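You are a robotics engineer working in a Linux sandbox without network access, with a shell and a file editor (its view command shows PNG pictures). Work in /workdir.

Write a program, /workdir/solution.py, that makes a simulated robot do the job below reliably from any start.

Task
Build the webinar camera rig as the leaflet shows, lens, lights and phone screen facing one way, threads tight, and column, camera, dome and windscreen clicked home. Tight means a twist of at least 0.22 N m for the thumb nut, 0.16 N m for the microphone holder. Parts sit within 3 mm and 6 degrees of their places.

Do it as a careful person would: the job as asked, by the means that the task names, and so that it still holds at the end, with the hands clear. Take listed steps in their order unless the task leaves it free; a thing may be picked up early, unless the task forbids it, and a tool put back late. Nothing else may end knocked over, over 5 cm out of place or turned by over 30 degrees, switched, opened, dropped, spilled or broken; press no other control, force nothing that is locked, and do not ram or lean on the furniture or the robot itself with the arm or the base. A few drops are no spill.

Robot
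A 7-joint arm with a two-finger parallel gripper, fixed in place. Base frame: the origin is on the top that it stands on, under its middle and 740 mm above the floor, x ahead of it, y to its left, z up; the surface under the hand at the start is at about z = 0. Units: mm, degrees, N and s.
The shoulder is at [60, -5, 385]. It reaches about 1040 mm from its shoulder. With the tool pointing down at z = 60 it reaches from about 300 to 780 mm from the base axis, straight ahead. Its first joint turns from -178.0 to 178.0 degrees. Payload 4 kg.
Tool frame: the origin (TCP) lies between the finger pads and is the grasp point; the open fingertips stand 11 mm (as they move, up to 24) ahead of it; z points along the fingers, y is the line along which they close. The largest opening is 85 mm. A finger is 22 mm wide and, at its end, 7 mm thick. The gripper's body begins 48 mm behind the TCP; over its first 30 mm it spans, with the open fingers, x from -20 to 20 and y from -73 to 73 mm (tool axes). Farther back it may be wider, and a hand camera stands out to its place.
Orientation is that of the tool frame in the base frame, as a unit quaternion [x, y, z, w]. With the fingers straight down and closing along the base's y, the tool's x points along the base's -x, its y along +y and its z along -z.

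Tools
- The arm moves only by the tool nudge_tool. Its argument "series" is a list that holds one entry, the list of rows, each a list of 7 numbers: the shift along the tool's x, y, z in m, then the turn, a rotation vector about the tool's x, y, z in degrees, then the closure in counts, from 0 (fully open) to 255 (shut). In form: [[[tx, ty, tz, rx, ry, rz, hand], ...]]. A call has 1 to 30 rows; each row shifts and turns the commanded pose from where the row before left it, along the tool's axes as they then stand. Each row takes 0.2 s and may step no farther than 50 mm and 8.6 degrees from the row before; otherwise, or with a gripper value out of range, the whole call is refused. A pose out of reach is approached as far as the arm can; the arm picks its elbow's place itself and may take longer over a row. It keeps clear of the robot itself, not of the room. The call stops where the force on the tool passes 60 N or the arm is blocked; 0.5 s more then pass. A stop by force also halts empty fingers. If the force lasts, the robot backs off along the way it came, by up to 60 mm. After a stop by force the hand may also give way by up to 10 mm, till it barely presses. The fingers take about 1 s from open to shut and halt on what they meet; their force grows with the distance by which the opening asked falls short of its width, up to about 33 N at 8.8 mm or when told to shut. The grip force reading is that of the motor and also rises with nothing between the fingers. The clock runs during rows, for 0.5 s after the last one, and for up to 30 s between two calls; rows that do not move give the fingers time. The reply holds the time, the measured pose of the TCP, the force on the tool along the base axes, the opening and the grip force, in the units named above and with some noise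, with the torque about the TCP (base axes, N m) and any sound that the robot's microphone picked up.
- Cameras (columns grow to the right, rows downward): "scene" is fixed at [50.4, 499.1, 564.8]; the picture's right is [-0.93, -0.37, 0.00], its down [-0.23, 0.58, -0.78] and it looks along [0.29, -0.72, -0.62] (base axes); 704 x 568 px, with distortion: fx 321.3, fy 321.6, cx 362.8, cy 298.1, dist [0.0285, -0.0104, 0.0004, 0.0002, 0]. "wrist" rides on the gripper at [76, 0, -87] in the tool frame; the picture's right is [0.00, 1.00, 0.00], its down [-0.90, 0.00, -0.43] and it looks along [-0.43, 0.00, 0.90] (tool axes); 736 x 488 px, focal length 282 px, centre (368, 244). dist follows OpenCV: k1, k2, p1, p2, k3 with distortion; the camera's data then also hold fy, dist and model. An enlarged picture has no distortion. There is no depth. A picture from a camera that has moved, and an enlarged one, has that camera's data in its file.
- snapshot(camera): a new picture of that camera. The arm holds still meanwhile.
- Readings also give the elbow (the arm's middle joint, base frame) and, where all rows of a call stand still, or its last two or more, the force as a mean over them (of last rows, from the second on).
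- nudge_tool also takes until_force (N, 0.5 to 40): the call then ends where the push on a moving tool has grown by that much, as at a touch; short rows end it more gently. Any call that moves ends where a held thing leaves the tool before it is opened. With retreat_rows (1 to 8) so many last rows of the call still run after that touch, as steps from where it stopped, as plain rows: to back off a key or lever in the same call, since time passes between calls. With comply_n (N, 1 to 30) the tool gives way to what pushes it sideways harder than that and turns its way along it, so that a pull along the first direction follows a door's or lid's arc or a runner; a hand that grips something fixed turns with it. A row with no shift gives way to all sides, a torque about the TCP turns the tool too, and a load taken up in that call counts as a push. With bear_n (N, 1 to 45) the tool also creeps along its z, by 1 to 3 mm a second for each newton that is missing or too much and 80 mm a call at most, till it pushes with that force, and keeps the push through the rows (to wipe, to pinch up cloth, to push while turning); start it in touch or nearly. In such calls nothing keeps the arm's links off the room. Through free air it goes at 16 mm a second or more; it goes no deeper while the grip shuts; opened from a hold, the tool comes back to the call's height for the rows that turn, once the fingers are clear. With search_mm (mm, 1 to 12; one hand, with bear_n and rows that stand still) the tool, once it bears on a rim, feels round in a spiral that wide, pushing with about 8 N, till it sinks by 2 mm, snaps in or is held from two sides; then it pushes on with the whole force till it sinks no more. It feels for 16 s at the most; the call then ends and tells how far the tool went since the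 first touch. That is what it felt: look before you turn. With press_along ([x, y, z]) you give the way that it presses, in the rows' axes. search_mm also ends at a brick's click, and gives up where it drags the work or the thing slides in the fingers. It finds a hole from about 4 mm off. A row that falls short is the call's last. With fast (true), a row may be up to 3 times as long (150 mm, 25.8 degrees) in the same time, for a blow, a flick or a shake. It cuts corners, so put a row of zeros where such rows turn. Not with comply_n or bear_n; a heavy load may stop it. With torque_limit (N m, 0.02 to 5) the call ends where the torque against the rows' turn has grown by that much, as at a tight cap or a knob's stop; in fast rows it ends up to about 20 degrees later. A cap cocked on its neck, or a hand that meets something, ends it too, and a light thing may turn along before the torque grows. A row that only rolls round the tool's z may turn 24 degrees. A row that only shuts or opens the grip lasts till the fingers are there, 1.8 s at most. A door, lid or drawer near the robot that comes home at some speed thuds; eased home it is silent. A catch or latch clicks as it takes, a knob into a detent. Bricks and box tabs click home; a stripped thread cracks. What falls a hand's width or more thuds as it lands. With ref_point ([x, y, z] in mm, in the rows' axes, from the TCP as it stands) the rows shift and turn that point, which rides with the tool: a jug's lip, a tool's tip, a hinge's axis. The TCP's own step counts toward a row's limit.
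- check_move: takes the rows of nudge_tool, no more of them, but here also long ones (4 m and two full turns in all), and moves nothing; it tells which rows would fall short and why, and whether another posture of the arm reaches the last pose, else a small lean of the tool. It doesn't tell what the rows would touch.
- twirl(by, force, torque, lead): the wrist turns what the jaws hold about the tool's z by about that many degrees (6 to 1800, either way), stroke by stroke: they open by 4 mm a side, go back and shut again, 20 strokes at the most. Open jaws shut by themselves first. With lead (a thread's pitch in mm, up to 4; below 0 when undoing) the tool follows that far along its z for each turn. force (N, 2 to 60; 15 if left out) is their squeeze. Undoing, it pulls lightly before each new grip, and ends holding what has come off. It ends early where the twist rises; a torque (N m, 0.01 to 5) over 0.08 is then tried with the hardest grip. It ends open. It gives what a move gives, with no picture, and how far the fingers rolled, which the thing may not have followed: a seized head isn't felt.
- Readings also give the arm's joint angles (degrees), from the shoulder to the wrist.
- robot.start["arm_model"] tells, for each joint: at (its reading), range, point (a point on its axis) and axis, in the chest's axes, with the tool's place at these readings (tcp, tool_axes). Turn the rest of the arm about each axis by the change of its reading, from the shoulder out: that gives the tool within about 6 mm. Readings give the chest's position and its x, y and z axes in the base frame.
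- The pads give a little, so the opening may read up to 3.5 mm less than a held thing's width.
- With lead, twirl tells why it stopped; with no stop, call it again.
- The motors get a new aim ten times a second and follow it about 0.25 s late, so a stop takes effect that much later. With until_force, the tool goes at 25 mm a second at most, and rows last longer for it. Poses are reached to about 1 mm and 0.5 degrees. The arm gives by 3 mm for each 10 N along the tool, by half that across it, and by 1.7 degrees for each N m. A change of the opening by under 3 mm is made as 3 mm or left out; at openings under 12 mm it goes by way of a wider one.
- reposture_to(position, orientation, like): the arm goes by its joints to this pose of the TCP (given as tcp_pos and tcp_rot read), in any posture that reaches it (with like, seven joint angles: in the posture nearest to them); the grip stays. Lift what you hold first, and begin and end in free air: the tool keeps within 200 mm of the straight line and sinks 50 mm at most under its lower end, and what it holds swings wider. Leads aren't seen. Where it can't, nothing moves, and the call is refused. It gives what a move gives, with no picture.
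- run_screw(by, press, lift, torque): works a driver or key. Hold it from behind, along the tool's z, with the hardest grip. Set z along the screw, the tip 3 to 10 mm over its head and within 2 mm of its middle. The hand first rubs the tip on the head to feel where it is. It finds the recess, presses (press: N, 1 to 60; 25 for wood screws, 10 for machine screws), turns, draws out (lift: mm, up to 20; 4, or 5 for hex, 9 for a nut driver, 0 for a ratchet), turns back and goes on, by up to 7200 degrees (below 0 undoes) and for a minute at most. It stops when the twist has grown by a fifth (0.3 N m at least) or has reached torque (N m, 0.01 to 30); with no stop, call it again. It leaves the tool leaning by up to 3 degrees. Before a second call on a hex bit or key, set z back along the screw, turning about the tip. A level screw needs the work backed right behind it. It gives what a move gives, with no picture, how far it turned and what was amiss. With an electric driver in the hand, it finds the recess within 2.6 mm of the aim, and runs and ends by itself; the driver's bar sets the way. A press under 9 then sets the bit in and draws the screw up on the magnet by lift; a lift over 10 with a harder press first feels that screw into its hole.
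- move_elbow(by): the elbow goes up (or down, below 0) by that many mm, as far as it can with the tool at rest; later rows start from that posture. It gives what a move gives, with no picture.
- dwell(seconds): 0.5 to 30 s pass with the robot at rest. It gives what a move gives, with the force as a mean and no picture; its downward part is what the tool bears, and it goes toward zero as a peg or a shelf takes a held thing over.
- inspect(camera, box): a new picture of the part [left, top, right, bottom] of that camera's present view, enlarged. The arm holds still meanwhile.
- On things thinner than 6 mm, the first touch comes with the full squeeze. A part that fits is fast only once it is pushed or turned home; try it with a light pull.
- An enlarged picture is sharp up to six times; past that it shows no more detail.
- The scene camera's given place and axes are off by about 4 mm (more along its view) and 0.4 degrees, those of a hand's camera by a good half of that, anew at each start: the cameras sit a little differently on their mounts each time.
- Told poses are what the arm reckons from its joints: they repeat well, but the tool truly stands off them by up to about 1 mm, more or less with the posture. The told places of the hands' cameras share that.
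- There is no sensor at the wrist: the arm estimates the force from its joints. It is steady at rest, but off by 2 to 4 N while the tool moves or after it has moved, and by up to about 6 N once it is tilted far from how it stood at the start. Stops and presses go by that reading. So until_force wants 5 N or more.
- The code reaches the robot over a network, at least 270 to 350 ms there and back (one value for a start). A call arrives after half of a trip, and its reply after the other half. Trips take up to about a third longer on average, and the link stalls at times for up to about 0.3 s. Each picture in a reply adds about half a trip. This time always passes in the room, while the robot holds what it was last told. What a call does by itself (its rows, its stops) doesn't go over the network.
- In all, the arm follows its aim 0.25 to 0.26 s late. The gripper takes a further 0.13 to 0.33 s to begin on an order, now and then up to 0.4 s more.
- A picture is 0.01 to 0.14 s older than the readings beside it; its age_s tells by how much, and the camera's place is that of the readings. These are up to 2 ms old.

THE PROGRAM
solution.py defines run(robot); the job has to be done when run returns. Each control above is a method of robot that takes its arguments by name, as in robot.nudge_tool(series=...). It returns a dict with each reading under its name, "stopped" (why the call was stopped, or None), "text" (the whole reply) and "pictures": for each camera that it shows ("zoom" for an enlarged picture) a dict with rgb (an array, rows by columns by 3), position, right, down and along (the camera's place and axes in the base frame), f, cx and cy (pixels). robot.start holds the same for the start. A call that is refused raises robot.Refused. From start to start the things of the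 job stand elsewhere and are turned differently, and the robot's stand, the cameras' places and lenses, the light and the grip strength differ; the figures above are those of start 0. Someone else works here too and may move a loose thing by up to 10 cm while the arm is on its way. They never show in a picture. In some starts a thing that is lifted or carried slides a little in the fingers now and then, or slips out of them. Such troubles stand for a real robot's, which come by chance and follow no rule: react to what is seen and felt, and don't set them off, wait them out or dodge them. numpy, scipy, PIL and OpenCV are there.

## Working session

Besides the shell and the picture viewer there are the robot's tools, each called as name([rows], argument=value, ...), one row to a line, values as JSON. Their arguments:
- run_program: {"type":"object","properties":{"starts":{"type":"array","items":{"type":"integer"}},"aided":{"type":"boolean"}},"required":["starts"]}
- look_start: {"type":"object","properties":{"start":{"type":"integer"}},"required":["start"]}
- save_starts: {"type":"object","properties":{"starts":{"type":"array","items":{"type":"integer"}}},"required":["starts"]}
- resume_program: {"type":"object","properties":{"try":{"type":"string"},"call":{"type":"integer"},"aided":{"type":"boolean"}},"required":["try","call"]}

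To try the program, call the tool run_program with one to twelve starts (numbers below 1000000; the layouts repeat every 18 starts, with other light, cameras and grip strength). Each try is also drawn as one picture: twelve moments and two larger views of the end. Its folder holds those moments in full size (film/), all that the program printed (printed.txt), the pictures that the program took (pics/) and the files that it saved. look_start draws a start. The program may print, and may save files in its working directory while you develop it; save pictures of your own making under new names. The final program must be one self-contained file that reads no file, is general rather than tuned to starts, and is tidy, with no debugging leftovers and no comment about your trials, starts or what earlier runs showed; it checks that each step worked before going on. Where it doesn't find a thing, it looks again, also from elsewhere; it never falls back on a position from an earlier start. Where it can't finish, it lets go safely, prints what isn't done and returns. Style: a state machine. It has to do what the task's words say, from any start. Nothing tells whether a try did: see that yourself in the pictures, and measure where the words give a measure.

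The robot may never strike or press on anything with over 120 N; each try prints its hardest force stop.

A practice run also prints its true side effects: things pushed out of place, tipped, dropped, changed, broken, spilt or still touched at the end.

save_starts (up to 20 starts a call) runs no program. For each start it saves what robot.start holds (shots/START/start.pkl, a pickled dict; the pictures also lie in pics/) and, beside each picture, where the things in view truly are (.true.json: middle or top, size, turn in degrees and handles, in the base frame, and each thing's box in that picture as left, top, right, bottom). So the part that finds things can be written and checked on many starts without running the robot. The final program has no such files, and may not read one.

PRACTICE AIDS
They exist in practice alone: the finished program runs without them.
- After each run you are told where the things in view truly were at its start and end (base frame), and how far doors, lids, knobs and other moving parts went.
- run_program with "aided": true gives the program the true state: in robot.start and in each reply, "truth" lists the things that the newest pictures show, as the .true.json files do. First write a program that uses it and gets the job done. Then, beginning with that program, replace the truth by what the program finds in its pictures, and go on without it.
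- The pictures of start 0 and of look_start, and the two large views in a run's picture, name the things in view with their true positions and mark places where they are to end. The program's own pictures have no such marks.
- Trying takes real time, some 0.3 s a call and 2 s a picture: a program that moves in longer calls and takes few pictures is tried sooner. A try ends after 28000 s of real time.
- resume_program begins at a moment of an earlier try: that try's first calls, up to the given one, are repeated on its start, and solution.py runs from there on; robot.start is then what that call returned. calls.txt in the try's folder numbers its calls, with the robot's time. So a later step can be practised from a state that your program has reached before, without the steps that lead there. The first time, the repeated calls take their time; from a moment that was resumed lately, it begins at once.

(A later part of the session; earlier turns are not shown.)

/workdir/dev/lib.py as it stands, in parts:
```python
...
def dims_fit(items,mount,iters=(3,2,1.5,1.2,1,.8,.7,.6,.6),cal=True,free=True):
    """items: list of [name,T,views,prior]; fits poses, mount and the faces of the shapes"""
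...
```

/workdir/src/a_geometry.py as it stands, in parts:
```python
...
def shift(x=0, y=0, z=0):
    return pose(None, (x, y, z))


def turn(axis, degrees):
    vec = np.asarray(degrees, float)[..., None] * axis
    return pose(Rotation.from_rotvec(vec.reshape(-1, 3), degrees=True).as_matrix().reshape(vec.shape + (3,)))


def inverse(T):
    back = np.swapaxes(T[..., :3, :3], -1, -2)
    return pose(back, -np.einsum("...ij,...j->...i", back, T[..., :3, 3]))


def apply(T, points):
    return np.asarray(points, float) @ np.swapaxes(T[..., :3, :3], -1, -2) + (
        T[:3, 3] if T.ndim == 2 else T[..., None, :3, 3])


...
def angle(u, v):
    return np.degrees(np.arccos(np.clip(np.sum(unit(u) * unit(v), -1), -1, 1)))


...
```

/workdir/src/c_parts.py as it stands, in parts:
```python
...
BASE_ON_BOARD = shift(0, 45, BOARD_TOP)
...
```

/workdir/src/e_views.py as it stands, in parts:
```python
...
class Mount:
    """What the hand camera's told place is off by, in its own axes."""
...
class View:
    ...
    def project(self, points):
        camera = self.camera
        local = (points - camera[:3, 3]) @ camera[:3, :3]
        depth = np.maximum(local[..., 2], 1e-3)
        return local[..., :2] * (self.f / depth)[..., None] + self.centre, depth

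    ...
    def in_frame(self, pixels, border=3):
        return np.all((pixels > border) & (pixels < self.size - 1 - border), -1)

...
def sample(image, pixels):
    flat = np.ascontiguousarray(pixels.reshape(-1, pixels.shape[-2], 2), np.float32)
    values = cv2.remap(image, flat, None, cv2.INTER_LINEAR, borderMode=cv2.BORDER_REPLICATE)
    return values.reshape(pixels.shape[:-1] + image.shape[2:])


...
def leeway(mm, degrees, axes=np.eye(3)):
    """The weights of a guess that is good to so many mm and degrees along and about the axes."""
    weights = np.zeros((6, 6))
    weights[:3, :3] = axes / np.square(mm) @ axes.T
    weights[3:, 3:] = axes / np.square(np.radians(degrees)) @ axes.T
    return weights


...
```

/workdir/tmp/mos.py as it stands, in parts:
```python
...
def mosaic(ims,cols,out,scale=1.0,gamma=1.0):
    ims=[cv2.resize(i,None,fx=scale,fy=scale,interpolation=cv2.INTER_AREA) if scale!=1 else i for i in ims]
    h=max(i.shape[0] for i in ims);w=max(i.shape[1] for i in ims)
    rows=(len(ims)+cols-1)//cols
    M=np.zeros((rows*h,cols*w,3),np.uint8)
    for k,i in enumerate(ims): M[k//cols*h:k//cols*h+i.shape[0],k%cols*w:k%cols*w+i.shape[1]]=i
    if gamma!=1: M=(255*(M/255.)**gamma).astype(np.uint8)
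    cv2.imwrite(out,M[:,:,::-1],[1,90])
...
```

```bash
cd /workdir && cat tmp/mos.py tmp/rect.py tmp/fake.py tmp/m2.py tmp/tr.py; cat shots/0/pics/*scene*.true.json | head -c 3500
```

```text
import pickle,cv2,numpy as np,sys
def mosaic(ims,cols,out,scale=1.0,gamma=1.0):
    ims=[cv2.resize(i,None,fx=scale,fy=scale,interpolation=cv2.INTER_AREA) if scale!=1 else i for i in ims]
    h=max(i.shape[0] for i in ims);w=max(i.shape[1] for i in ims)
    rows=(len(ims)+cols-1)//cols
    M=np.zeros((rows*h,cols*w,3),np.uint8)
    for k,i in enumerate(ims): M[k//cols*h:k//cols*h+i.shape[0],k%cols*w:k%cols*w+i.shape[1]]=i
    if gamma!=1: M=(255*(M/255.)**gamma).astype(np.uint8)
    cv2.imwrite(out,M[:,:,::-1],[1,90])
if __name__=='__main__':
    tr,log=pickle.load(open(sys.argv[1]+'/log.pkl','rb'))
    ims=[]
    for k,l in enumerate(log):
        if any(n in l[0] for n in sys.argv[2].split(',')):
            im=l[3]['rgb'][:,88:648].copy(); cv2.putText(im,f'{k} {l[0]}',(5,25),0,.8,(255,255,0),2); ims.append(im)
    mosaic(ims,int(sys.argv[3]),'tmp/a.jpg',float(sys.argv[4]),.8)
"""rectify pictures on a plane of a frame, with grid"""
import pickle,cv2,numpy as np,sys
sys.path.insert(0,'/workdir/tmp');from mos import mosaic
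def rect(pic,T,u,v,w,ur,vr,S=8,step=10,gamma=.6):
    # axes indices u,v ; w=(axis,value)
    a,b=np.meshgrid(np.arange(ur[0],ur[1],1/S),np.arange(vr[1],vr[0],-1/S))
    P=np.zeros(a.shape+(3,));P[...,u]=a;P[...,v]=b;P[...,3-u-v]=w
    Xw=P@T[:3,:3].T+T[:3,3]-pic['position'];d=Xw@pic['along']
    im=cv2.remap(pic['rgb'],(pic['cx']+pic['f']*(Xw@pic['right'])/d-.5).astype('f4'),(pic['cy']+pic['f']*(Xw@pic['down'])/d-.5).astype('f4'),1)
    im=(255*(im/255.)**gamma).astype(np.uint8);o=im.copy()
    for k in range(int(np.ceil(ur[0]/step))*step,int(ur[1]),step):
        x=int((k-ur[0])*S);cv2.line(o,(x,0),(x,5000),(0,255,255));cv2.putText(im,str(k),(x,12),0,.45,(255,255,0));cv2.putText(o,str(k),(x,12),0,.45,(255,255,0))
    for k in range(int(np.ceil(vr[0]/step))*step,int(vr[1]),step):
        y=int((vr[1]-k)*S);cv2.line(o,(0,y),(5000,y),(0,255,255));cv2.putText(im,str(k),(0,y),0,.45,(255,255,0));cv2.putText(o,str(k),(0,y),0,.45,(255,255,0))
    return cv2.addWeighted(im,.65,o,.35,0)
# dry run of motion planning with a kinematic stand-in
exec(open('/workdir/dev/lib.py').read())
class Fake:
    class Refused(Exception):pass
    def __init__(s,n):
        s.start=pickle.load(open(f'/workdir/shots/{n}/start.pkl','rb'));s.start['truth']=json.load(open(f'/workdir/shots/{n}/pics/000_scene.true.json'))['things']
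        s.K=Kinematics(s.start);s.q=np.array(s.start['joint angles']);s.t=0;s.o=85;s.rep=0
    def rep_(s):
        T=s.K.forward(s.q)[0];return {'tcp_pos':T[:3,3],'tcp_rot':Rotation.from_matrix(T[:3,:3]).as_quat(),'joint angles':s.q.round(),'opening':s.o,'ft_force':[0,0,0],'stopped':None,'time_s':round(s.t,1),'text':''}
    def nudge_tool(s,series,**k):
        T=s.K.forward(s.q)[0];P=[]
        for r in series[0]:
            assert np.linalg.norm(r[:3])<=.05 and np.linalg.norm(r[3:6])<=8.6
            T=T@pose(Rotation.from_rotvec(r[3:6],degrees=True).as_matrix(),np.array(r[:3])*1000);P.append(T)
        s.q=s.K.follow(s.q,P)[-1];s.t+=.2*len(P)+.8;s.o=85*(1-r[6]/255);return s.rep_()
    def reposture_to(s,position,orientation,like):
        s.t+=np.abs(s.q-like).max()/20+.8;s.q=np.array(like);s.rep+=1;return s.rep_()
    def inspect(s,camera,box):
        p=dict(s.start['pictures']['wrist']);z=736/(box[2]-box[0]);e=s.K.forward(s.q)[0]@EYE;p.update(f=282*z,cx=(368-box[0])*z,cy=(244-box[1])*z,position=e[:3,3],right=e[:3,0],down=e[:3,1],along=e[:3,2]);s.t+=.5
        return {'pictures':{'zoom':p}}
if __name__=='__main__':
    import os;exec(open('/workdir/dev/t_collect.py').read());os.chdir('/workdir/tmp')
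    for n in (15,7):
        f=Fake(n);run(f);print(open('o.txt').read(),f.rep)
exec(open('/workdir/dev/lib.py').read())
tr,log=pickle.load(open('runs/005_start12/log.pkl','rb'))
M=Mount();V=[View(l[3],pose(l[5],l[4]),85,M) for l in log]
B=shift(507,310)@turn(Z,90)
def at(n,c,R): return shift(*c)@R@shift(*-SHAPES[n].middle)
tight=leeway([.5,.5,.2],.1);up=leeway([5,5,.3],[.2,.2,10]);fr=leeway(5,10)
items=[['base',B@shift(0,157,8),V[0:9],tight],['crossbar',B@shift(0,30,20),V[9:15],tight],['washer',B@shift(-190,-3,16),V[15:18],up],['diffuser',B@shift(210,-8,8),V[18:21],leeway([2,2,.3],2)]]
dims_fit(items,M,free=False)
items+=[['light',at('light',(388,531,31),turn(Z,-7)@turn(X,-90)),V[21:24],fr],['light',at('light',(373,618,20),turn(Z,0)@turn(X,90)),V[24:25],leeway([5,5,.3],[.3,.3,5])],
['column',at('column',(284,63,23),turn(Z,-19)@turn(Y,-86)),V[25:28],fr],['camera',at('camera',(418,100,37),turn(Z,90)),V[28:31],up],
['dome',at('dome',(334,-122,9),turn(Z,-83)@turn(X,90)),V[31:34],leeway([5,5,.3],[2,2,30])],['holder',at('holder',(441,36,28),turn(Z,0)),V[34:37],up],['nut',at('nut',(461,-19,17),turn(Z,0)),V[37:40],up],
['windscreen',at('windscreen',(476,-99,28.5),turn(Z,0)),V[40:43],up],['cradle',at('cradle',(328,526,25),turn(Z,90)),V[43:46],up],['microphone',at('microphone',(532,-71,52),turn(Z,0)),V[46:49],up]]
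t=time.time();sh=dims_fit(items,M);print(time.time()-t)
ims=[]
for n,T,vs,_ in items:
    if n in('base','crossbar'): print(n,(inverse(B)@T)[:3,3]);continue
    if n in('washer','nut','holder','diffuser','cradle'):continue
    for v in vs: ims.append(overlay(v,[(sh[n],T)],1.15,size=330))
mosaic(ims,7,'tmp/a.jpg')
import json, numpy as np, collections
T=collections.defaultdict(list)
for s in range(18):
    a=json.load(open(f'shots/{s}/pics/000_scene.true.json'))['things']
    cb=[t for t in a if t['name']=='crossbar'][0]
    y=np.radians(cb['yaw']); R=np.array([[np.cos(y),np.sin(y)],[-np.sin(y),np.cos(y)]])
    o=np.array(cb['centre'][:2])
    print(s,'cb',cb['centre'],cb['yaw'],'robot at',(R@(-o)).round(),len(a))
    for t in a:
        p=R@(np.array(t['centre'][:2])-o)
        T[t['name']].append(f"{s}:({p[0]:.0f},{p[1]:.0f},{t['centre'][2]:.0f}) y{(t['yaw']-cb['yaw']+180)%360-180:.0f} t{t['tilt']} r{np.hypot(*t['centre'][:2]):.0f}")
for k,v in T.items():
    print('==',k); print(' | '.join(v if k not in('crossbar','diffuser','thick washer') else v[:6]))
{"time_s": 0.0, "things": [{"name": "crossbar", "centre": [564.0, 82.0, 29.0], "size": [270.0, 90.0, 18.0], "yaw": 135.0, "tilt": 0, "foot_top_z": [20.0, 38.0], "box": [209, 285, 257, 360]}, {"name": "thick washer", "centre": [700.0, -50.0, 19.0], "size": [28.0, 28.0, 5.0], "yaw": 135.0, "tilt": 0, "foot_top_z": [16.0, 21.0], "box": [217, 278, 228, 285]}, {"name": "video light", "centre": [396.0, 141.0, 28.0], "size": [74.0, 24.0, 73.0], "yaw": -115.0, "tilt": 65, "foot_top_z": [1.0, 55.0], "box": [250, 333, 294, 375]}, {"name": "diffuser", "centre": [421.0, 237.0, 41.0], "size": [62.0, 4.0, 66.0], "yaw": 135.0, "tilt": 0, "foot_top_z": [8.0, 74.0], "box": [227, 362, 240, 402]}, {"name": "video light", "centre": [331.0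, 233.0, 20.0], "size": [74.0, 24.0, 73.0], "yaw": -128.0, "tilt": 90, "foot_top_z": [8.0, 32.0], "box": [254, 385, 303, 433]}, {"name": "diffuser", "centre": [343.0, 315.0, 41.0], "size": [62.0, 4.0, 66.0], "yaw": 135.0, "tilt": 0, "foot_top_z": [8.0, 74.0], "box": [233, 408, 248, 457]}, {"name": "pencil microphone", "centre": [769.0, -177.0, 52.0], "size": [22.0, 22.0, 88.0], "yaw": -178.0, "tilt": 0, "foot_top_z": [8.0, 96.0], "box": [223, 232, 237, 260]}, {"name": "phone cradle", "centre": [276.0, 92.0, 25.0], "size": [78.0, 24.0, 34.0], "yaw": 135.0, "tilt": 0, "foot_top_z": [8.0, 42.0], "box": [324, 338, 346, 377]}, {"name": "pink phone", "centre": [198.0, 170.0, 75.0], "size": [66.0, 9.0, 134.0], "yaw": 135.0, "tilt": 0, "foot_top_z": [8.0, 142.0], "box": [344, 344, 364, 412]}, {"name": "square column", "centre": [722.0, -275.0, 23.0], "size": [36.0, 36.0, 151.0], "yaw": -131.0, "tilt": 86, "foot_top_z": [0.0, 46.0], "box": [240, 235, 286, 252]}, {"name": "thumb nut", "centre": [544.0, -232.0, 17.0], "size": [34.0, 34.0, 18.0], "yaw": 139.0, "tilt": 0, "foot_top_z": [8.0, 26.0], "box": [297, 255, 309, 265]}, {"name": "small camera", "centre": [643.0, -357.0, 36.0], "size": [58.0, 49.0, 55.0], "yaw": 124.0, "tilt": 0, "foot_top_z": [8.0, 63.0], "box": [288, 223, 304, 241]}, {"name": "signal dome", "centre": [607.0, -249.0, 17.0], "size": [18.0, 18.0, 23.0], "yaw": -82.0, "tilt": 90, "foot_top_z": [8.0, 26.0], "box": [284, 251, 293, 257]}, {"name": "microphone holder", "centre": [653.0, -166.0, 28.0], "size": [34.0, 34.0, 40.0], "yaw": 106.0, "tilt": 0, "foot_top_z": [8.0, 48.0], "box": [253, 253, 268, 270]}, {"name": "foam windscreen", "centre": [798.0, -214.0, 29.0], "size": [36.0, 36.0, 41.0], "yaw": -140.0, "tilt": 0, "foot_top_z": [8.0, 49.0], "box": [231, 239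, 239, 253]}, {"name": "rig leaflet", "centre": [278.0, -250.0, 133.0], "size": [420.0, 193.0, 265.0], "yaw": 137.0, "tilt": 0, "foot_top_z": [0.0, 265.0], "box": [329, 166, 444, 336]}]}
```

View /workdir/start0/pics/000_scene.png

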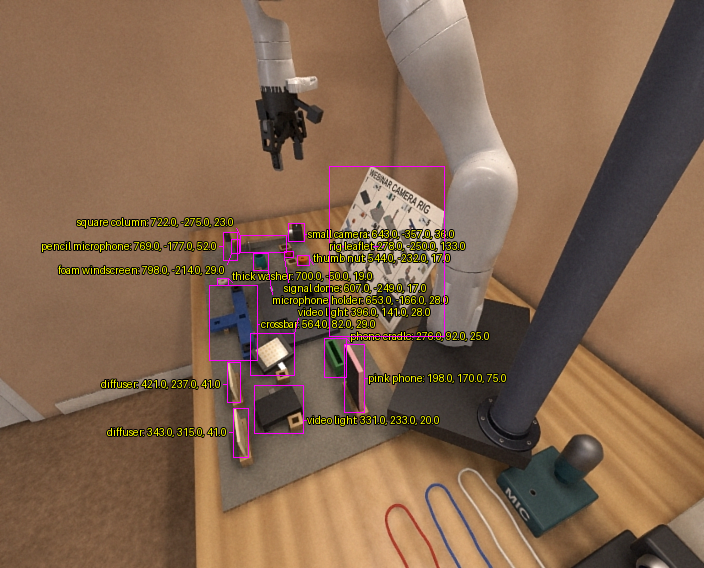

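run_program(starts=[9,10,11,12,13,14,15,16,17], aided=true)

```text
start 9: the program ran to its end; ended at 33 s after 23 calls; force stops 0; side effects: none; picture: runs/009_start9/film.png
truly, at the start (base frame, mm): crossbar middle [390.0, 507.0, 29.0], turned 180.0 degrees; thick washer middle [580.0, 510.0, 19.0], turned 180.0 degrees; video light middle [-28.0, 421.0, 17.0], turned 40.0 degrees; diffuser middle [180.0, 515.0, 41.0], turned 180.0 degrees; video light middle [133.0, 371.0, 20.0], turned 158.0 degrees; diffuser middle [70.0, 515.0, 41.0], turned 180.0 degrees; pencil microphone middle [487.0, 237.0, 52.0], turned -11.0 degrees; phone cradle middle [180.0, 310.0, 25.0], turned 180.0 degrees; pink phone middle [70.0, 310.0, 75.0], turned 180.0 degrees; square column middle [687.0, 359.0, 23.0], turned -16.0 degrees; thumb nut middle [761.0, 454.0, 17.0], turned -53.0 degrees; small camera middle [587.0, 390.0, 36.0], turned 131.0 degrees; signal dome middle [841.0, 318.0, 9.0], turned 53.0 degrees; microphone holder middle [719.0, 238.0, 28.0], turned 159.0 degrees; foam windscreen middle [742.0, 542.0, 29.0], turned 63.0 degrees; rig base middle [390.0, 350.0, 26.0], turned 180.0 degrees
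truly, at the end (base frame, mm): crossbar middle [390.0, 507.0, 29.0], turned 180.0 degrees; thick washer middle [580.0, 510.0, 19.0], turned 180.0 degrees; video light middle [-28.0, 421.0, 17.0], turned 40.0 degrees; diffuser middle [180.0, 515.0, 41.0], turned 180.0 degrees; video light middle [133.0, 371.0, 20.0], turned 158.0 degrees; diffuser middle [70.0, 515.0, 41.0], turned 180.0 degrees; pencil microphone middle [487.0, 237.0, 52.0], turned -11.0 degrees; phone cradle middle [180.0, 310.0, 25.0], turned 180.0 degrees; pink phone middle [70.0, 310.0, 75.0], turned 180.0 degrees; square column middle [687.0, 359.0, 23.0], turned -16.0 degrees; thumb nut middle [761.0, 454.0, 17.0], turned -53.0 degrees; small camera middle [587.0, 390.0, 36.0], turned 131.0 degrees; signal dome middle [841.0, 318.0, 9.0], turned 53.0 degrees; microphone holder middle [719.0, 238.0, 28.0], turned 159.0 degrees; foam windscreen middle [742.0, 542.0, 29.0], turned 63.0 degrees; red lead middle [-203.0, 320.0, 3.0]

start 10: the program ran to its end; ended at 32 s after 24 calls; force stops 0; side effects: none; picture: runs/009_start10/film.png
truly, at the start (base frame, mm): crossbar middle [390.0, 507.0, 29.0], turned -180.0 degrees; thick washer middle [580.0, 510.0, 19.0], turned -180.0 degrees; video light middle [162.0, 573.0, 18.0], turned -171.0 degrees; diffuser middle [180.0, 515.0, 41.0], turned -180.0 degrees; video light middle [74.0, 357.0, 20.0], turned 150.0 degrees; diffuser middle [70.0, 515.0, 41.0], turned -180.0 degrees; pencil microphone middle [641.0, 321.0, 52.0], turned 131.0 degrees; phone cradle middle [190.0, 353.0, 25.0], turned 18.0 degrees; pink phone middle [70.0, 310.0, 75.0], turned -180.0 degrees; square column middle [574.0, 453.0,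 27.0], turned 120.0 degrees; thumb nut middle [711.0, 397.0, 17.0], turned 69.0 degrees; small camera middle [647.0, 549.0, 36.0], turned -56.0 degrees; signal dome middle [560.0, 317.0, 17.0], turned -30.0 degrees; microphone holder middle [700.0, 269.0, 28.0], turned 94.0 degrees; foam windscreen middle [837.0, 312.0, 18.0], turned 94.0 degrees; rig base middle [390.0, 350.0, 26.0], turned -180.0 degrees
truly, at the end (base frame, mm): crossbar middle [390.0, 507.0, 29.0], turned -180.0 degrees; thick washer middle [580.0, 510.0, 19.0], turned -180.0 degrees; video light middle [162.0, 573.0, 18.0], turned -171.0 degrees; diffuser middle [180.0, 515.0, 41.0], turned -180.0 degrees; video light middle [74.0, 357.0, 20.0], turned 150.0 degrees; diffuser middle [70.0, 515.0, 41.0], turned -180.0 degrees; pencil microphone middle [641.0, 321.0, 52.0], turned 131.0 degrees; phone cradle middle [190.0, 353.0, 25.0], turned 18.0 degrees; pink phone middle [70.0, 310.0, 75.0], turned -180.0 degrees; square column middle [574.0, 453.0, 27.0], turned 120.0 degrees; thumb nut middle [711.0, 397.0, 17.0], turned 69.0 degrees; small camera middle [647.0, 549.0, 36.0], turned -56.0 degrees; signal dome middle [560.0, 317.0, 17.0], turned -30.0 degrees; microphone holder middle [700.0, 269.0, 28.0], turned 94.0 degrees; foam windscreen middle [837.0, 312.0, 18.0], turned 94.0 degrees; rig base middle [390.0, 350.0, 26.0], turned -180.0 degrees

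start 11: the program ran to its end; ended at 32 s after 24 calls; force stops 0; side effects: none; picture: runs/009_start11/film.png
truly, at the start (base frame, mm): crossbar middle [340.0, 507.0, 29.0], turned 180.0 degrees; thick washer middle [530.0, 510.0, 19.0], turned 180.0 degrees; video light middle [-81.0, 461.0, 18.0], turned 10.0 degrees; diffuser middle [130.0, 515.0, 41.0], turned 180.0 degrees; video light middle [-12.0, 392.0, 20.0], turned -2.0 degrees; diffuser middle [20.0, 515.0, 41.0], turned 180.0 degrees; pencil microphone middle [587.0, 271.0, 52.0], turned -61.0 degrees; phone cradle middle [140.0, 331.0, 25.0], turned -15.0 degrees; pink phone middle [20.0, 310.0, 75.0], turned 180.0 degrees; square column middle [645.0, 450.0, 23.0], turned 148.0 degrees; thumb nut middle [571.0, 570.0, 10.0], turned -55.0 degrees; small camera middle [655.0, 369.0, 36.0], turned -151.0 degrees; signal dome middle [694.0, 207.0, 9.0], turned -170.0 degrees; microphone holder middle [702.0, 281.0, 28.0], turned 94.0 degrees; foam windscreen middle [786.0, 484.0, 18.0], turned -92.0 degrees; rig base middle [340.0, 350.0, 26.0], turned 180.0 degrees
truly, at the end (base frame, mm): crossbar middle [340.0, 507.0, 29.0], turned 180.0 degrees; thick washer middle [530.0, 510.0, 19.0], turned 180.0 degrees; video light middle [-81.0, 461.0, 18.0], turned 10.0 degrees; diffuser middle [130.0, 515.0, 41.0], turned 180.0 degrees; video light middle [-12.0, 392.0, 20.0], turned -2.0 degrees; diffuser middle [20.0, 515.0, 41.0], turned 180.0 degrees; pencil microphone middle [587.0, 271.0, 52.0], turned -61.0 degrees; phone cradle middle [140.0, 331.0, 25.0], turned -15.0 degrees; pink phone middle [20.0, 310.0, 75.0], turned 180.0 degrees; square column middle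 [645.0, 450.0, 23.0], turned 148.0 degrees; thumb nut middle [571.0, 570.0, 10.0], turned -55.0 degrees; small camera middle [655.0, 369.0, 36.0], turned -151.0 degrees; signal dome middle [694.0, 207.0, 9.0], turned -170.0 degrees; microphone holder middle [702.0, 281.0, 28.0], turned 94.0 degrees; foam windscreen middle [786.0, 484.0, 18.0], turned -92.0 degrees; rig parts board middle [340.0, 395.0, 15.0], turned 180.0 degrees

start 12: the program ran to its end; ended at 34 s after 24 calls; force stops 0; side effects: none; picture: runs/009_start12/film.png
truly, at the start (base frame, mm): crossbar middle [507.0, 310.0, 29.0], turned 90.0 degrees; thick washer middle [510.0, 120.0, 19.0], turned 90.0 degrees; video light middle [388.0, 531.0, 31.0], turned -7.0 degrees; diffuser middle [515.0, 520.0, 41.0], turned 90.0 degrees; video light middle [373.0, 618.0, 20.0], turned 0.0 degrees; diffuser middle [515.0, 630.0, 41.0], turned 90.0 degrees; pencil microphone middle [532.0, -71.0, 52.0], turned -114.0 degrees; phone cradle middle [328.0, 526.0, 25.0], turned 90.0 degrees; pink phone middle [310.0, 630.0, 75.0], turned 90.0 degrees; square column middle [284.0, 63.0, 23.0], turned -19.0 degrees; thumb nut middle [461.0, -19.0, 17.0], turned -169.0 degrees; small camera middle [418.0, 100.0, 37.0], turned 90.0 degrees; signal dome middle [334.0, -122.0, 9.0], turned -83.0 degrees; microphone holder middle [441.0, 36.0, 28.0], turned -164.0 degrees; foam windscreen middle [476.0, -99.0, 29.0], turned -166.0 degrees
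truly, at the end (base frame, mm): crossbar middle [507.0, 310.0, 29.0], turned 90.0 degrees; thick washer middle [510.0, 120.0, 19.0], turned 90.0 degrees; video light middle [388.0, 531.0, 31.0], turned -7.0 degrees; diffuser middle [515.0, 520.0, 41.0], turned 90.0 degrees; video light middle [373.0, 618.0, 20.0], turned 0.0 degrees; diffuser middle [515.0, 630.0, 41.0], turned 90.0 degrees; pencil microphone middle [532.0, -71.0, 52.0], turned -114.0 degrees; phone cradle middle [328.0, 526.0, 25.0], turned 90.0 degrees; pink phone middle [310.0, 630.0, 75.0], turned 90.0 degrees; square column middle [284.0, 63.0, 23.0], turned -19.0 degrees; thumb nut middle [461.0, -19.0, 17.0], turned -169.0 degrees; small camera middle [418.0, 100.0, 37.0], turned 90.0 degrees; signal dome middle [334.0, -122.0, 9.0], turned -83.0 degrees; microphone holder middle [441.0, 36.0, 28.0], turned -164.0 degrees; foam windscreen middle [476.0, -99.0, 29.0], turned -166.0 degrees; rig leaflet middle [88.0, 383.0, 133.0], turned 90.0 degrees

start 13: the program ran to its end; ended at 30 s after 24 calls; force stops 0; side effects: none; picture: runs/009_start13/film.png
truly, at the start (base frame, mm): crossbar middle [390.0, 507.0, 29.0], turned -180.0 degrees; thick washer middle [580.0, 510.0, 19.0], turned -180.0 degrees; video light middle [-31.0, 471.0, 19.0], turned -152.0 degrees; diffuser middle [180.0, 515.0, 41.0], turned -180.0 degrees; video light middle [136.0, 371.0, 20.0], turned -12.0 degrees; diffuser middle [70.0, 515.0, 41.0], turned -180.0 degrees; pencil microphone middle [594.0, 470.0, 52.0], turned -178.0 degrees; phone cradle middle [180.0, 310.0, 25.0], turned -180.0 degrees; pink phone middle [70.0, 310.0, 75.0], turned -180.0 degrees; square column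 middle [613.0, 235.0, 23.0], turned 3.0 degrees; thumb nut middle [811.0, 455.0, 10.0], turned -177.0 degrees; small camera middle [669.0, 522.0, 36.0], turned 6.0 degrees; signal dome middle [641.0, 289.0, 17.0], turned 122.0 degrees; microphone holder middle [727.0, 376.0, 28.0], turned -66.0 degrees; foam windscreen middle [598.0, 575.0, 25.0], turned -12.0 degrees; rig leaflet middle [388.0, 81.0, 133.0], turned -179.0 degrees
truly, at the end (base frame, mm): crossbar middle [390.0, 507.0, 29.0], turned -180.0 degrees; thick washer middle [580.0, 510.0, 19.0], turned -180.0 degrees; video light middle [-31.0, 471.0, 19.0], turned -152.0 degrees; diffuser middle [180.0, 515.0, 41.0], turned -180.0 degrees; video light middle [136.0, 371.0, 20.0], turned -12.0 degrees; diffuser middle [70.0, 515.0, 41.0], turned -180.0 degrees; pencil microphone middle [594.0, 470.0, 52.0], turned -178.0 degrees; phone cradle middle [180.0, 310.0, 25.0], turned -180.0 degrees; pink phone middle [70.0, 310.0, 75.0], turned -180.0 degrees; square column middle [613.0, 235.0, 23.0], turned 3.0 degrees; thumb nut middle [811.0, 455.0, 10.0], turned -177.0 degrees; small camera middle [669.0, 522.0, 36.0], turned 6.0 degrees; signal dome middle [641.0, 289.0, 17.0], turned 122.0 degrees; microphone holder middle [727.0, 376.0, 28.0], turned -66.0 degrees; foam windscreen middle [598.0, 575.0, 25.0], turned -12.0 degrees; rig parts board middle [390.0, 395.0, 15.0], turned -180.0 degrees

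start 14: the program ran to its end; ended at 32 s after 23 calls; force stops 0; side effects: none; picture: runs/009_start14/film.png
truly, at the start (base frame, mm): crossbar middle [340.0, 457.0, 29.0], turned 180.0 degrees; thick washer middle [530.0, 460.0, 19.0], turned 180.0 degrees; video light middle [103.0, 391.0, 33.0], turned 155.0 degrees; diffuser middle [130.0, 465.0, 41.0], turned 180.0 degrees; video light middle [-27.0, 318.0, 20.0], turned 34.0 degrees; diffuser middle [20.0, 465.0, 41.0], turned 180.0 degrees; pencil microphone middle [683.0, 235.0, 52.0], turned -18.0 degrees; phone cradle middle [130.0, 260.0, 25.0], turned 180.0 degrees; pink phone middle [20.0, 260.0, 75.0], turned 180.0 degrees; square column middle [649.0, 376.0, 23.0], turned -8.0 degrees; thumb nut middle [587.0, 264.0, 17.0], turned 149.0 degrees; small camera middle [688.0, 492.0, 36.0], turned 103.0 degrees; signal dome middle [745.0, 427.0, 17.0], turned -149.0 degrees; microphone holder middle [600.0, 189.0, 28.0], turned 16.0 degrees; foam windscreen middle [768.0, 262.0, 24.0], turned -21.0 degrees; rig leaflet middle [381.0, 36.0, 133.0], turned -175.0 degrees
truly, at the end (base frame, mm): crossbar middle [340.0, 457.0, 29.0], turned 180.0 degrees; thick washer middle [530.0, 460.0, 19.0], turned 180.0 degrees; video light middle [103.0, 391.0, 33.0], turned 155.0 degrees; diffuser middle [130.0, 465.0, 41.0], turned 180.0 degrees; video light middle [-27.0, 318.0, 20.0], turned 34.0 degrees; diffuser middle [20.0, 465.0, 41.0], turned 180.0 degrees; pencil microphone middle [683.0, 235.0, 52.0], turned -18.0 degrees; phone cradle middle [130.0, 260.0, 25.0], turned 180.0 degrees; pink phone middle [20.0, 260.0, 75.0], turned 180.0 degrees; square column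 middle [649.0, 376.0, 23.0], turned -8.0 degrees; thumb nut middle [587.0, 264.0, 17.0], turned 149.0 degrees; small camera middle [688.0, 492.0, 36.0], turned 103.0 degrees; signal dome middle [745.0, 427.0, 17.0], turned -149.0 degrees; microphone holder middle [600.0, 189.0, 28.0], turned 16.0 degrees; foam windscreen middle [768.0, 262.0, 24.0], turned -21.0 degrees; red lead middle [-253.0, 270.0, 3.0]

start 15: the program ran to its end; ended at 31 s after 23 calls; force stops 0; side effects: none; picture: runs/009_start15/film.png
truly, at the start (base frame, mm): crossbar middle [390.0, 507.0, 29.0], turned -180.0 degrees; thick washer middle [580.0, 510.0, 19.0], turned -180.0 degrees; video light middle [173.0, 456.0, 33.0], turned 111.0 degrees; diffuser middle [180.0, 515.0, 41.0], turned -180.0 degrees; video light middle [86.0, 367.0, 20.0], turned -80.0 degrees; diffuser middle [70.0, 515.0, 41.0], turned -180.0 degrees; pencil microphone middle [814.0, 424.0, 44.0], turned -121.0 degrees; phone cradle middle [200.0, 597.0, 12.0], turned 172.0 degrees; pink phone middle [70.0, 310.0, 75.0], turned -180.0 degrees; square column middle [565.0, 334.0, 23.0], turned 81.0 degrees; thumb nut middle [578.0, 255.0, 17.0], turned 88.0 degrees; small camera middle [769.0, 333.0, 36.0], turned -20.0 degrees; signal dome middle [597.0, 437.0, 17.0], turned 179.0 degrees; microphone holder middle [668.0, 375.0, 28.0], turned -35.0 degrees; foam windscreen middle [836.0, 537.0, 18.0], turned -92.0 degrees; rig leaflet middle [391.0, 78.0, 133.0], turned -172.0 degrees
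truly, at the end (base frame, mm): crossbar middle [390.0, 507.0, 29.0], turned -180.0 degrees; thick washer middle [580.0, 510.0, 19.0], turned -180.0 degrees; video light middle [173.0, 456.0, 33.0], turned 111.0 degrees; diffuser middle [180.0, 515.0, 41.0], turned -180.0 degrees; video light middle [86.0, 367.0, 20.0], turned -80.0 degrees; diffuser middle [70.0, 515.0, 41.0], turned -180.0 degrees; pencil microphone middle [814.0, 424.0, 44.0], turned -121.0 degrees; phone cradle middle [200.0, 597.0, 12.0], turned 172.0 degrees; pink phone middle [70.0, 310.0, 75.0], turned -180.0 degrees; square column middle [565.0, 334.0, 23.0], turned 81.0 degrees; thumb nut middle [578.0, 255.0, 17.0], turned 88.0 degrees; small camera middle [769.0, 333.0, 36.0], turned -20.0 degrees; signal dome middle [597.0, 437.0, 17.0], turned 179.0 degrees; microphone holder middle [668.0, 375.0, 28.0], turned -35.0 degrees; foam windscreen middle [836.0, 537.0, 18.0], turned -92.0 degrees; red lead middle [-203.0, 320.0, 3.0]

start 16: the program ran to its end; ended at 31 s after 24 calls; force stops 0; side effects: none; picture: runs/009_start16/film.png
truly, at the start (base frame, mm): crossbar middle [390.0, 457.0, 29.0], turned 180.0 degrees; thick washer middle [580.0, 460.0, 19.0], turned 180.0 degrees; video light middle [165.0, 329.0, 42.0], turned 55.0 degrees; diffuser middle [180.0, 465.0, 41.0], turned 180.0 degrees; video light middle [151.0, 409.0, 20.0], turned 177.0 degrees; diffuser middle [70.0, 465.0, 41.0], turned 180.0 degrees; pencil microphone middle [486.0, 181.0, 52.0], turned 28.0 degrees; phone cradle middle [180.0, 260.0, 25.0], turned 180.0 degrees; pink phone middle [70.0, 260.0, 75.0], turned 180.0 degrees; square column middle [716.0, 178.0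, 18.0], turned 138.0 degrees; thumb nut middle [749.0, 231.0, 17.0], turned 137.0 degrees; small camera middle [647.0, 403.0, 36.0], turned -113.0 degrees; signal dome middle [526.0, 186.0, 17.0], turned 172.0 degrees; microphone holder middle [736.0, 485.0, 28.0], turned 89.0 degrees; foam windscreen middle [753.0, 326.0, 29.0], turned -5.0 degrees; rig leaflet middle [368.0, 51.0, 133.0], turned -179.0 degrees
truly, at the end (base frame, mm): crossbar middle [390.0, 457.0, 29.0], turned 180.0 degrees; thick washer middle [580.0, 460.0, 19.0], turned 180.0 degrees; video light middle [165.0, 329.0, 42.0], turned 55.0 degrees; diffuser middle [180.0, 465.0, 41.0], turned 180.0 degrees; video light middle [151.0, 409.0, 20.0], turned 177.0 degrees; diffuser middle [70.0, 465.0, 41.0], turned 180.0 degrees; pencil microphone middle [486.0, 181.0, 52.0], turned 28.0 degrees; phone cradle middle [180.0, 260.0, 25.0], turned 180.0 degrees; pink phone middle [70.0, 260.0, 75.0], turned 180.0 degrees; square column middle [716.0, 178.0, 18.0], turned 138.0 degrees; thumb nut middle [749.0, 231.0, 17.0], turned 137.0 degrees; small camera middle [647.0, 403.0, 36.0], turned -113.0 degrees; signal dome middle [526.0, 186.0, 17.0], turned 172.0 degrees; microphone holder middle [736.0, 485.0, 28.0], turned 89.0 degrees; foam windscreen middle [753.0, 326.0, 29.0], turned -5.0 degrees; rig parts board middle [390.0, 345.0, 15.0], turned 180.0 degrees

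start 17: the program ran to its end; ended at 29 s after 24 calls; force stops 0; side effects: none; picture: runs/009_start17/film.png
truly, at the start (base frame, mm): crossbar middle [340.0, 457.0, 29.0], turned 180.0 degrees; thick washer middle [530.0, 460.0, 19.0], turned 180.0 degrees; video light middle [132.0, 307.0, 20.0], turned 151.0 degrees; diffuser middle [130.0, 465.0, 41.0], turned 180.0 degrees; video light middle [-70.0, 417.0, 20.0], turned -49.0 degrees; diffuser middle [20.0, 465.0, 41.0], turned 180.0 degrees; pencil microphone middle [642.0, 136.0, 11.0], turned 0.0 degrees; phone cradle middle [130.0, 260.0, 25.0], turned 180.0 degrees; pink phone middle [20.0, 260.0, 75.0], turned 180.0 degrees; square column middle [727.0, 502.0, 21.0], turned 0.0 degrees; thumb nut middle [600.0, 506.0, 17.0], turned -49.0 degrees; small camera middle [546.0, 318.0, 36.0], turned 2.0 degrees; signal dome middle [563.0, 217.0, 17.0], turned 144.0 degrees; microphone holder middle [609.0, 359.0, 28.0], turned 4.0 degrees; foam windscreen middle [650.0, 290.0, 29.0], turned -83.0 degrees; rig parts board middle [340.0, 345.0, 15.0], turned 180.0 degrees
truly, at the end (base frame, mm): crossbar middle [340.0, 457.0, 29.0], turned 180.0 degrees; thick washer middle [530.0, 460.0, 19.0], turned 180.0 degrees; video light middle [132.0, 307.0, 20.0], turned 151.0 degrees; diffuser middle [130.0, 465.0, 41.0], turned 180.0 degrees; video light middle [-70.0, 417.0, 20.0], turned -49.0 degrees; diffuser middle [20.0, 465.0, 41.0], turned 180.0 degrees; pencil microphone middle [642.0, 136.0, 11.0], turned 0.0 degrees; phone cradle middle [130.0, 260.0, 25.0], turned 180.0 degrees; pink phone middle [20.0, 260.0, 75.0], turned 180.0 degrees; square column middle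 [727.0, 502.0, 21.0], turned 0.0 degrees; thumb nut middle [600.0, 506.0, 17.0], turned -49.0 degrees; small camera middle [546.0, 318.0, 36.0], turned 2.0 degrees; signal dome middle [563.0, 217.0, 17.0], turned 144.0 degrees; microphone holder middle [609.0, 359.0, 28.0], turned 4.0 degrees; foam windscreen middle [650.0, 290.0, 29.0], turned -83.0 degrees; rig leaflet middle [375.0, 40.0, 133.0], turned -177.0 degrees
```

```bash
cd /workdir && mkdir -p data && for s in 0 1 2 3 4 5 6 7 8; do cp runs/008_start$s/log.pkl data/ov$s.pkl; done; for s in 9 10 11 12 13 14 15 16 17; do cp runs/009_start$s/log.pkl data/ov$s.pkl; done; ls -la data | head -5
cat >> dev/lib.py <<'EOF'
def load_ov(n):
    st,L=pickle.load(open(f'/workdir/data/ov{n}.pkl','rb'));M=Mount();V=[View(p,T,85,M) for p,T in L]
    tr=json.load(open(f'/workdir/shots/{n}/pics/000_scene.true.json'))['things']
    cb=[t for t in tr if t['name']=='crossbar'][0]
    return st,V,M,shift(*cb['centre'][:2])@turn(Z,cb['yaw'])@shift(0,112),tr
EOF
cat > tmp/v1.py <<'EOF'
exec(open('/workdir/dev/lib.py').read())
st,V,M,B,tr=load_ov(int(sys.argv[1]))
print([(v.size,round(v.f)) for v in V])
mosaic([v.rgb for v in V],3,'tmp/a.jpg',.7)
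EOF
timeout 100 python3 tmp/v1.py 15
```

```text
total 318508
drwxr-xr-x  2 agent agent     4096 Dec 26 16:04 .
drwxr-xr-x 10 agent agent     4096 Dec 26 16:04 ..
-rw-r--r--  1 agent agent 18305161 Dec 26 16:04 ov0.pkl
-rw-r--r--  1 agent agent 18475187 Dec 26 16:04 ov1.pkl
[(array([736, 867]), 501), (array([1410,  488]), 560), (array([736, 936]), 617), (array([736, 934]), 548), (array([736, 934]), 755), (array([736, 895]), 517), (array([736, 935]), 717), (array([736, 488]), 519)]
```

View /workdir/tmp/a.jpg

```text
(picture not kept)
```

```bash
cd /workdir && cat > tmp/v2.py <<'EOF'
exec(open('/workdir/dev/lib.py').read())
S=2.2
xs=np.arange(-470,470,1/S);ys=np.arange(215,-215,-1/S)
gx,gy=np.meshgrid(xs,ys)
tight=leeway([.5,.5,.2],.1)
stack=[];cal={}
for n in range(18):
    st,V,M,B,tr=load_ov(n)
    items=[['base',B@BASE_ON_BOARD,V,tight],['crossbar',B@shift(0,-82,20),V,tight],['washer',B@shift(-190,-115,16),V,tight]]
    dims_fit(items,M,free=False,iters=(5,4,3,2,1.5,1))
    cal[n]=M.error; print(n,[ (inverse(B)@i[1])[:3,3] for i in items])
    for v in V:
        P=apply(B,np.stack([gx,gy,gx*0+20],-1).reshape(-1,3));uv,d=v.project(P)
        ok=v.in_frame(uv)&(angle(v.eye-P,Z)<30)
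        im=sample(v.rgb,uv.reshape(gx.shape+(2,)))
        stack.append((im,ok.reshape(gx.shape)))
pickle.dump(cal,open('data/cal.pkl','wb'))
out=np.zeros(gx.shape+(3,),np.uint8)
for r in range(0,gx.shape[0],20):
    A=np.array([np.where(o[r:r+20,:,None],i[r:r+20],np.nan) for i,o in stack],np.float32)
    out[r:r+20]=np.nan_to_num(np.nanmedian(A,0))
out=(255*(out/255.)**.7).astype(np.uint8)
for x in range(-450,451,50): cv2.putText(out,str(x),(int((x+470)*S),12),0,.45,(255,255,0));cv2.line(out,(int((x+470)*S),0),(int((x+470)*S),2000),(0,120,120))
for y in range(-200,201,50): cv2.putText(out,str(y),(0,int((215-y)*S)),0,.45,(255,255,0));cv2.line(out,(0,int((215-y)*S)),(3000,int((215-y)*S)),(0,120,120))
mosaic([out],1,'tmp/a.jpg')
EOF
timeout 550 python3 tmp/v2.py 2>&1 | grep -v -i warn
```

```text
  out[r:r+20]=np.nan_to_num(np.nanmedian(A,0))
mount [ 1.26 -1.29 -2.81] [ 0.11 -0.2  -0.  ]
0 [array([ 0.45, 47.14,  7.77]), array([  0.12, -83.49,  19.8 ]), array([-189.8 , -116.61,   15.79])]
mount [ 2.   -1.11  2.77] [-0.22 -0.   -0.03]
1 [array([ 0.95, 45.5 ,  7.43]), array([  0.81, -81.5 ,  19.65]), array([-189.27, -114.19,   15.91])]
mount [-0.87 -0.34  0.67] [-0.04 -0.04  0.12]
2 [array([-0.08, 46.45,  7.82]), array([ -0.03, -80.47,  20.1 ]), array([-190.04, -113.53,   16.  ])]
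mount [-0.06 -1.56 -3.64] [-0.02  0.1  -0.07]
3 [array([-0.26, 45.49,  7.27]), array([ -0.32, -82.32,  20.51]), array([-190.41, -114.31,   15.51])]
mount [-0.23  0.79  2.01] [0.32 0.13 0.29]
4 [array([ 0.2 , 45.5 ,  8.06]), array([  0.44, -81.64,  20.02]), array([-189.44, -115.03,   16.34])]
mount [ 0.8  -1.01  1.03] [-0.03 -0.05  0.07]
5 [array([-0.99, 46.05,  7.43]), array([ -0.89, -81.08,  19.47]), array([-191.04, -114.09,   15.65])]
mount [-0.52  1.06 -0.71] [0.   0.01 0.17]
6 [array([-0.33, 44.19,  8.16]), array([ -1.09, -82.56,  20.09]), array([-190.69, -114.96,   16.13])]
mount [ 1.32 -0.91  2.3 ] [-0.14  0.05 -0.02]
7 [array([-0.48, 46.19,  7.29]), array([ -0.63, -80.95,  19.57]), array([-190.69, -114.1 ,   15.69])]
mount [-1.19 -1.95  4.61] [-0.17  0.13  0.11]
8 [array([-1.18, 46.02,  7.33]), array([ -1.06, -81.05,  19.53]), array([-190.89, -113.99,   15.97])]
mount [1.72 0.67 0.29] [ 0.1  -0.16 -0.1 ]
9 [array([-1.95, 45.  ,  7.32]), array([ -2.03, -81.9 ,  19.91]), array([-191.8 , -114.72,   15.89])]
mount [-1.12  0.13  4.55] [-0.08  0.06  0.18]
10 [array([-0.9 , 44.19,  7.82]), array([ -0.79, -82.67,  19.78]), array([-191.11, -116.56,   15.85])]
mount [-4.73 -1.54  0.94] [0.12 0.31 0.23]
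11 [array([ 2.55, 43.05,  7.31]), array([  1.71, -83.9 ,  19.37]), array([-190.76, -116.97,   16.19])]
mount [-0.16 -0.2  -3.03] [-0.23 -0.2   0.01]
12 [array([-0.41, 45.01,  7.25]), array([ -0.29, -82.08,  19.39]), array([-190.32, -115.14,   15.8 ])]
mount [-0.67 -0.51 -0.42] [ 0.11  0.04 -0.16]
13 [array([-0.55, 45.21,  7.67]), array([ -0.62, -81.81,  19.42]), array([-190.61, -114.73,   15.64])]
mount [-0.7   2.51 -2.19] [-0.26  0.05  0.14]
14 [array([ 0.39, 45.13,  7.99]), array([  0.52, -81.67,  19.86]), array([-189.65, -114.54,   16.11])]
mount [-1.54  2.01 -2.38] [-0.2   0.19  0.17]
15 [array([-0.43, 45.37,  7.34]), array([ -0.33, -81.65,  19.38]), array([-190.47, -114.57,   15.46])]
mount [-0.8  -3.22 -0.41] [-0.13 -0.02  0.17]
16 [array([ 0.18, 42.99,  7.25]), array([ -0.52, -83.93,  19.7 ]), array([-194.19, -115.92,   15.49])]
mount [ 0.77 -1.03  2.3 ] [-0.33  0.02  0.06]
17 [array([ 0.63, 44.06,  7.59]), array([  0.79, -83.04,  19.46]), array([-189.39, -115.73,   15.91])]
```

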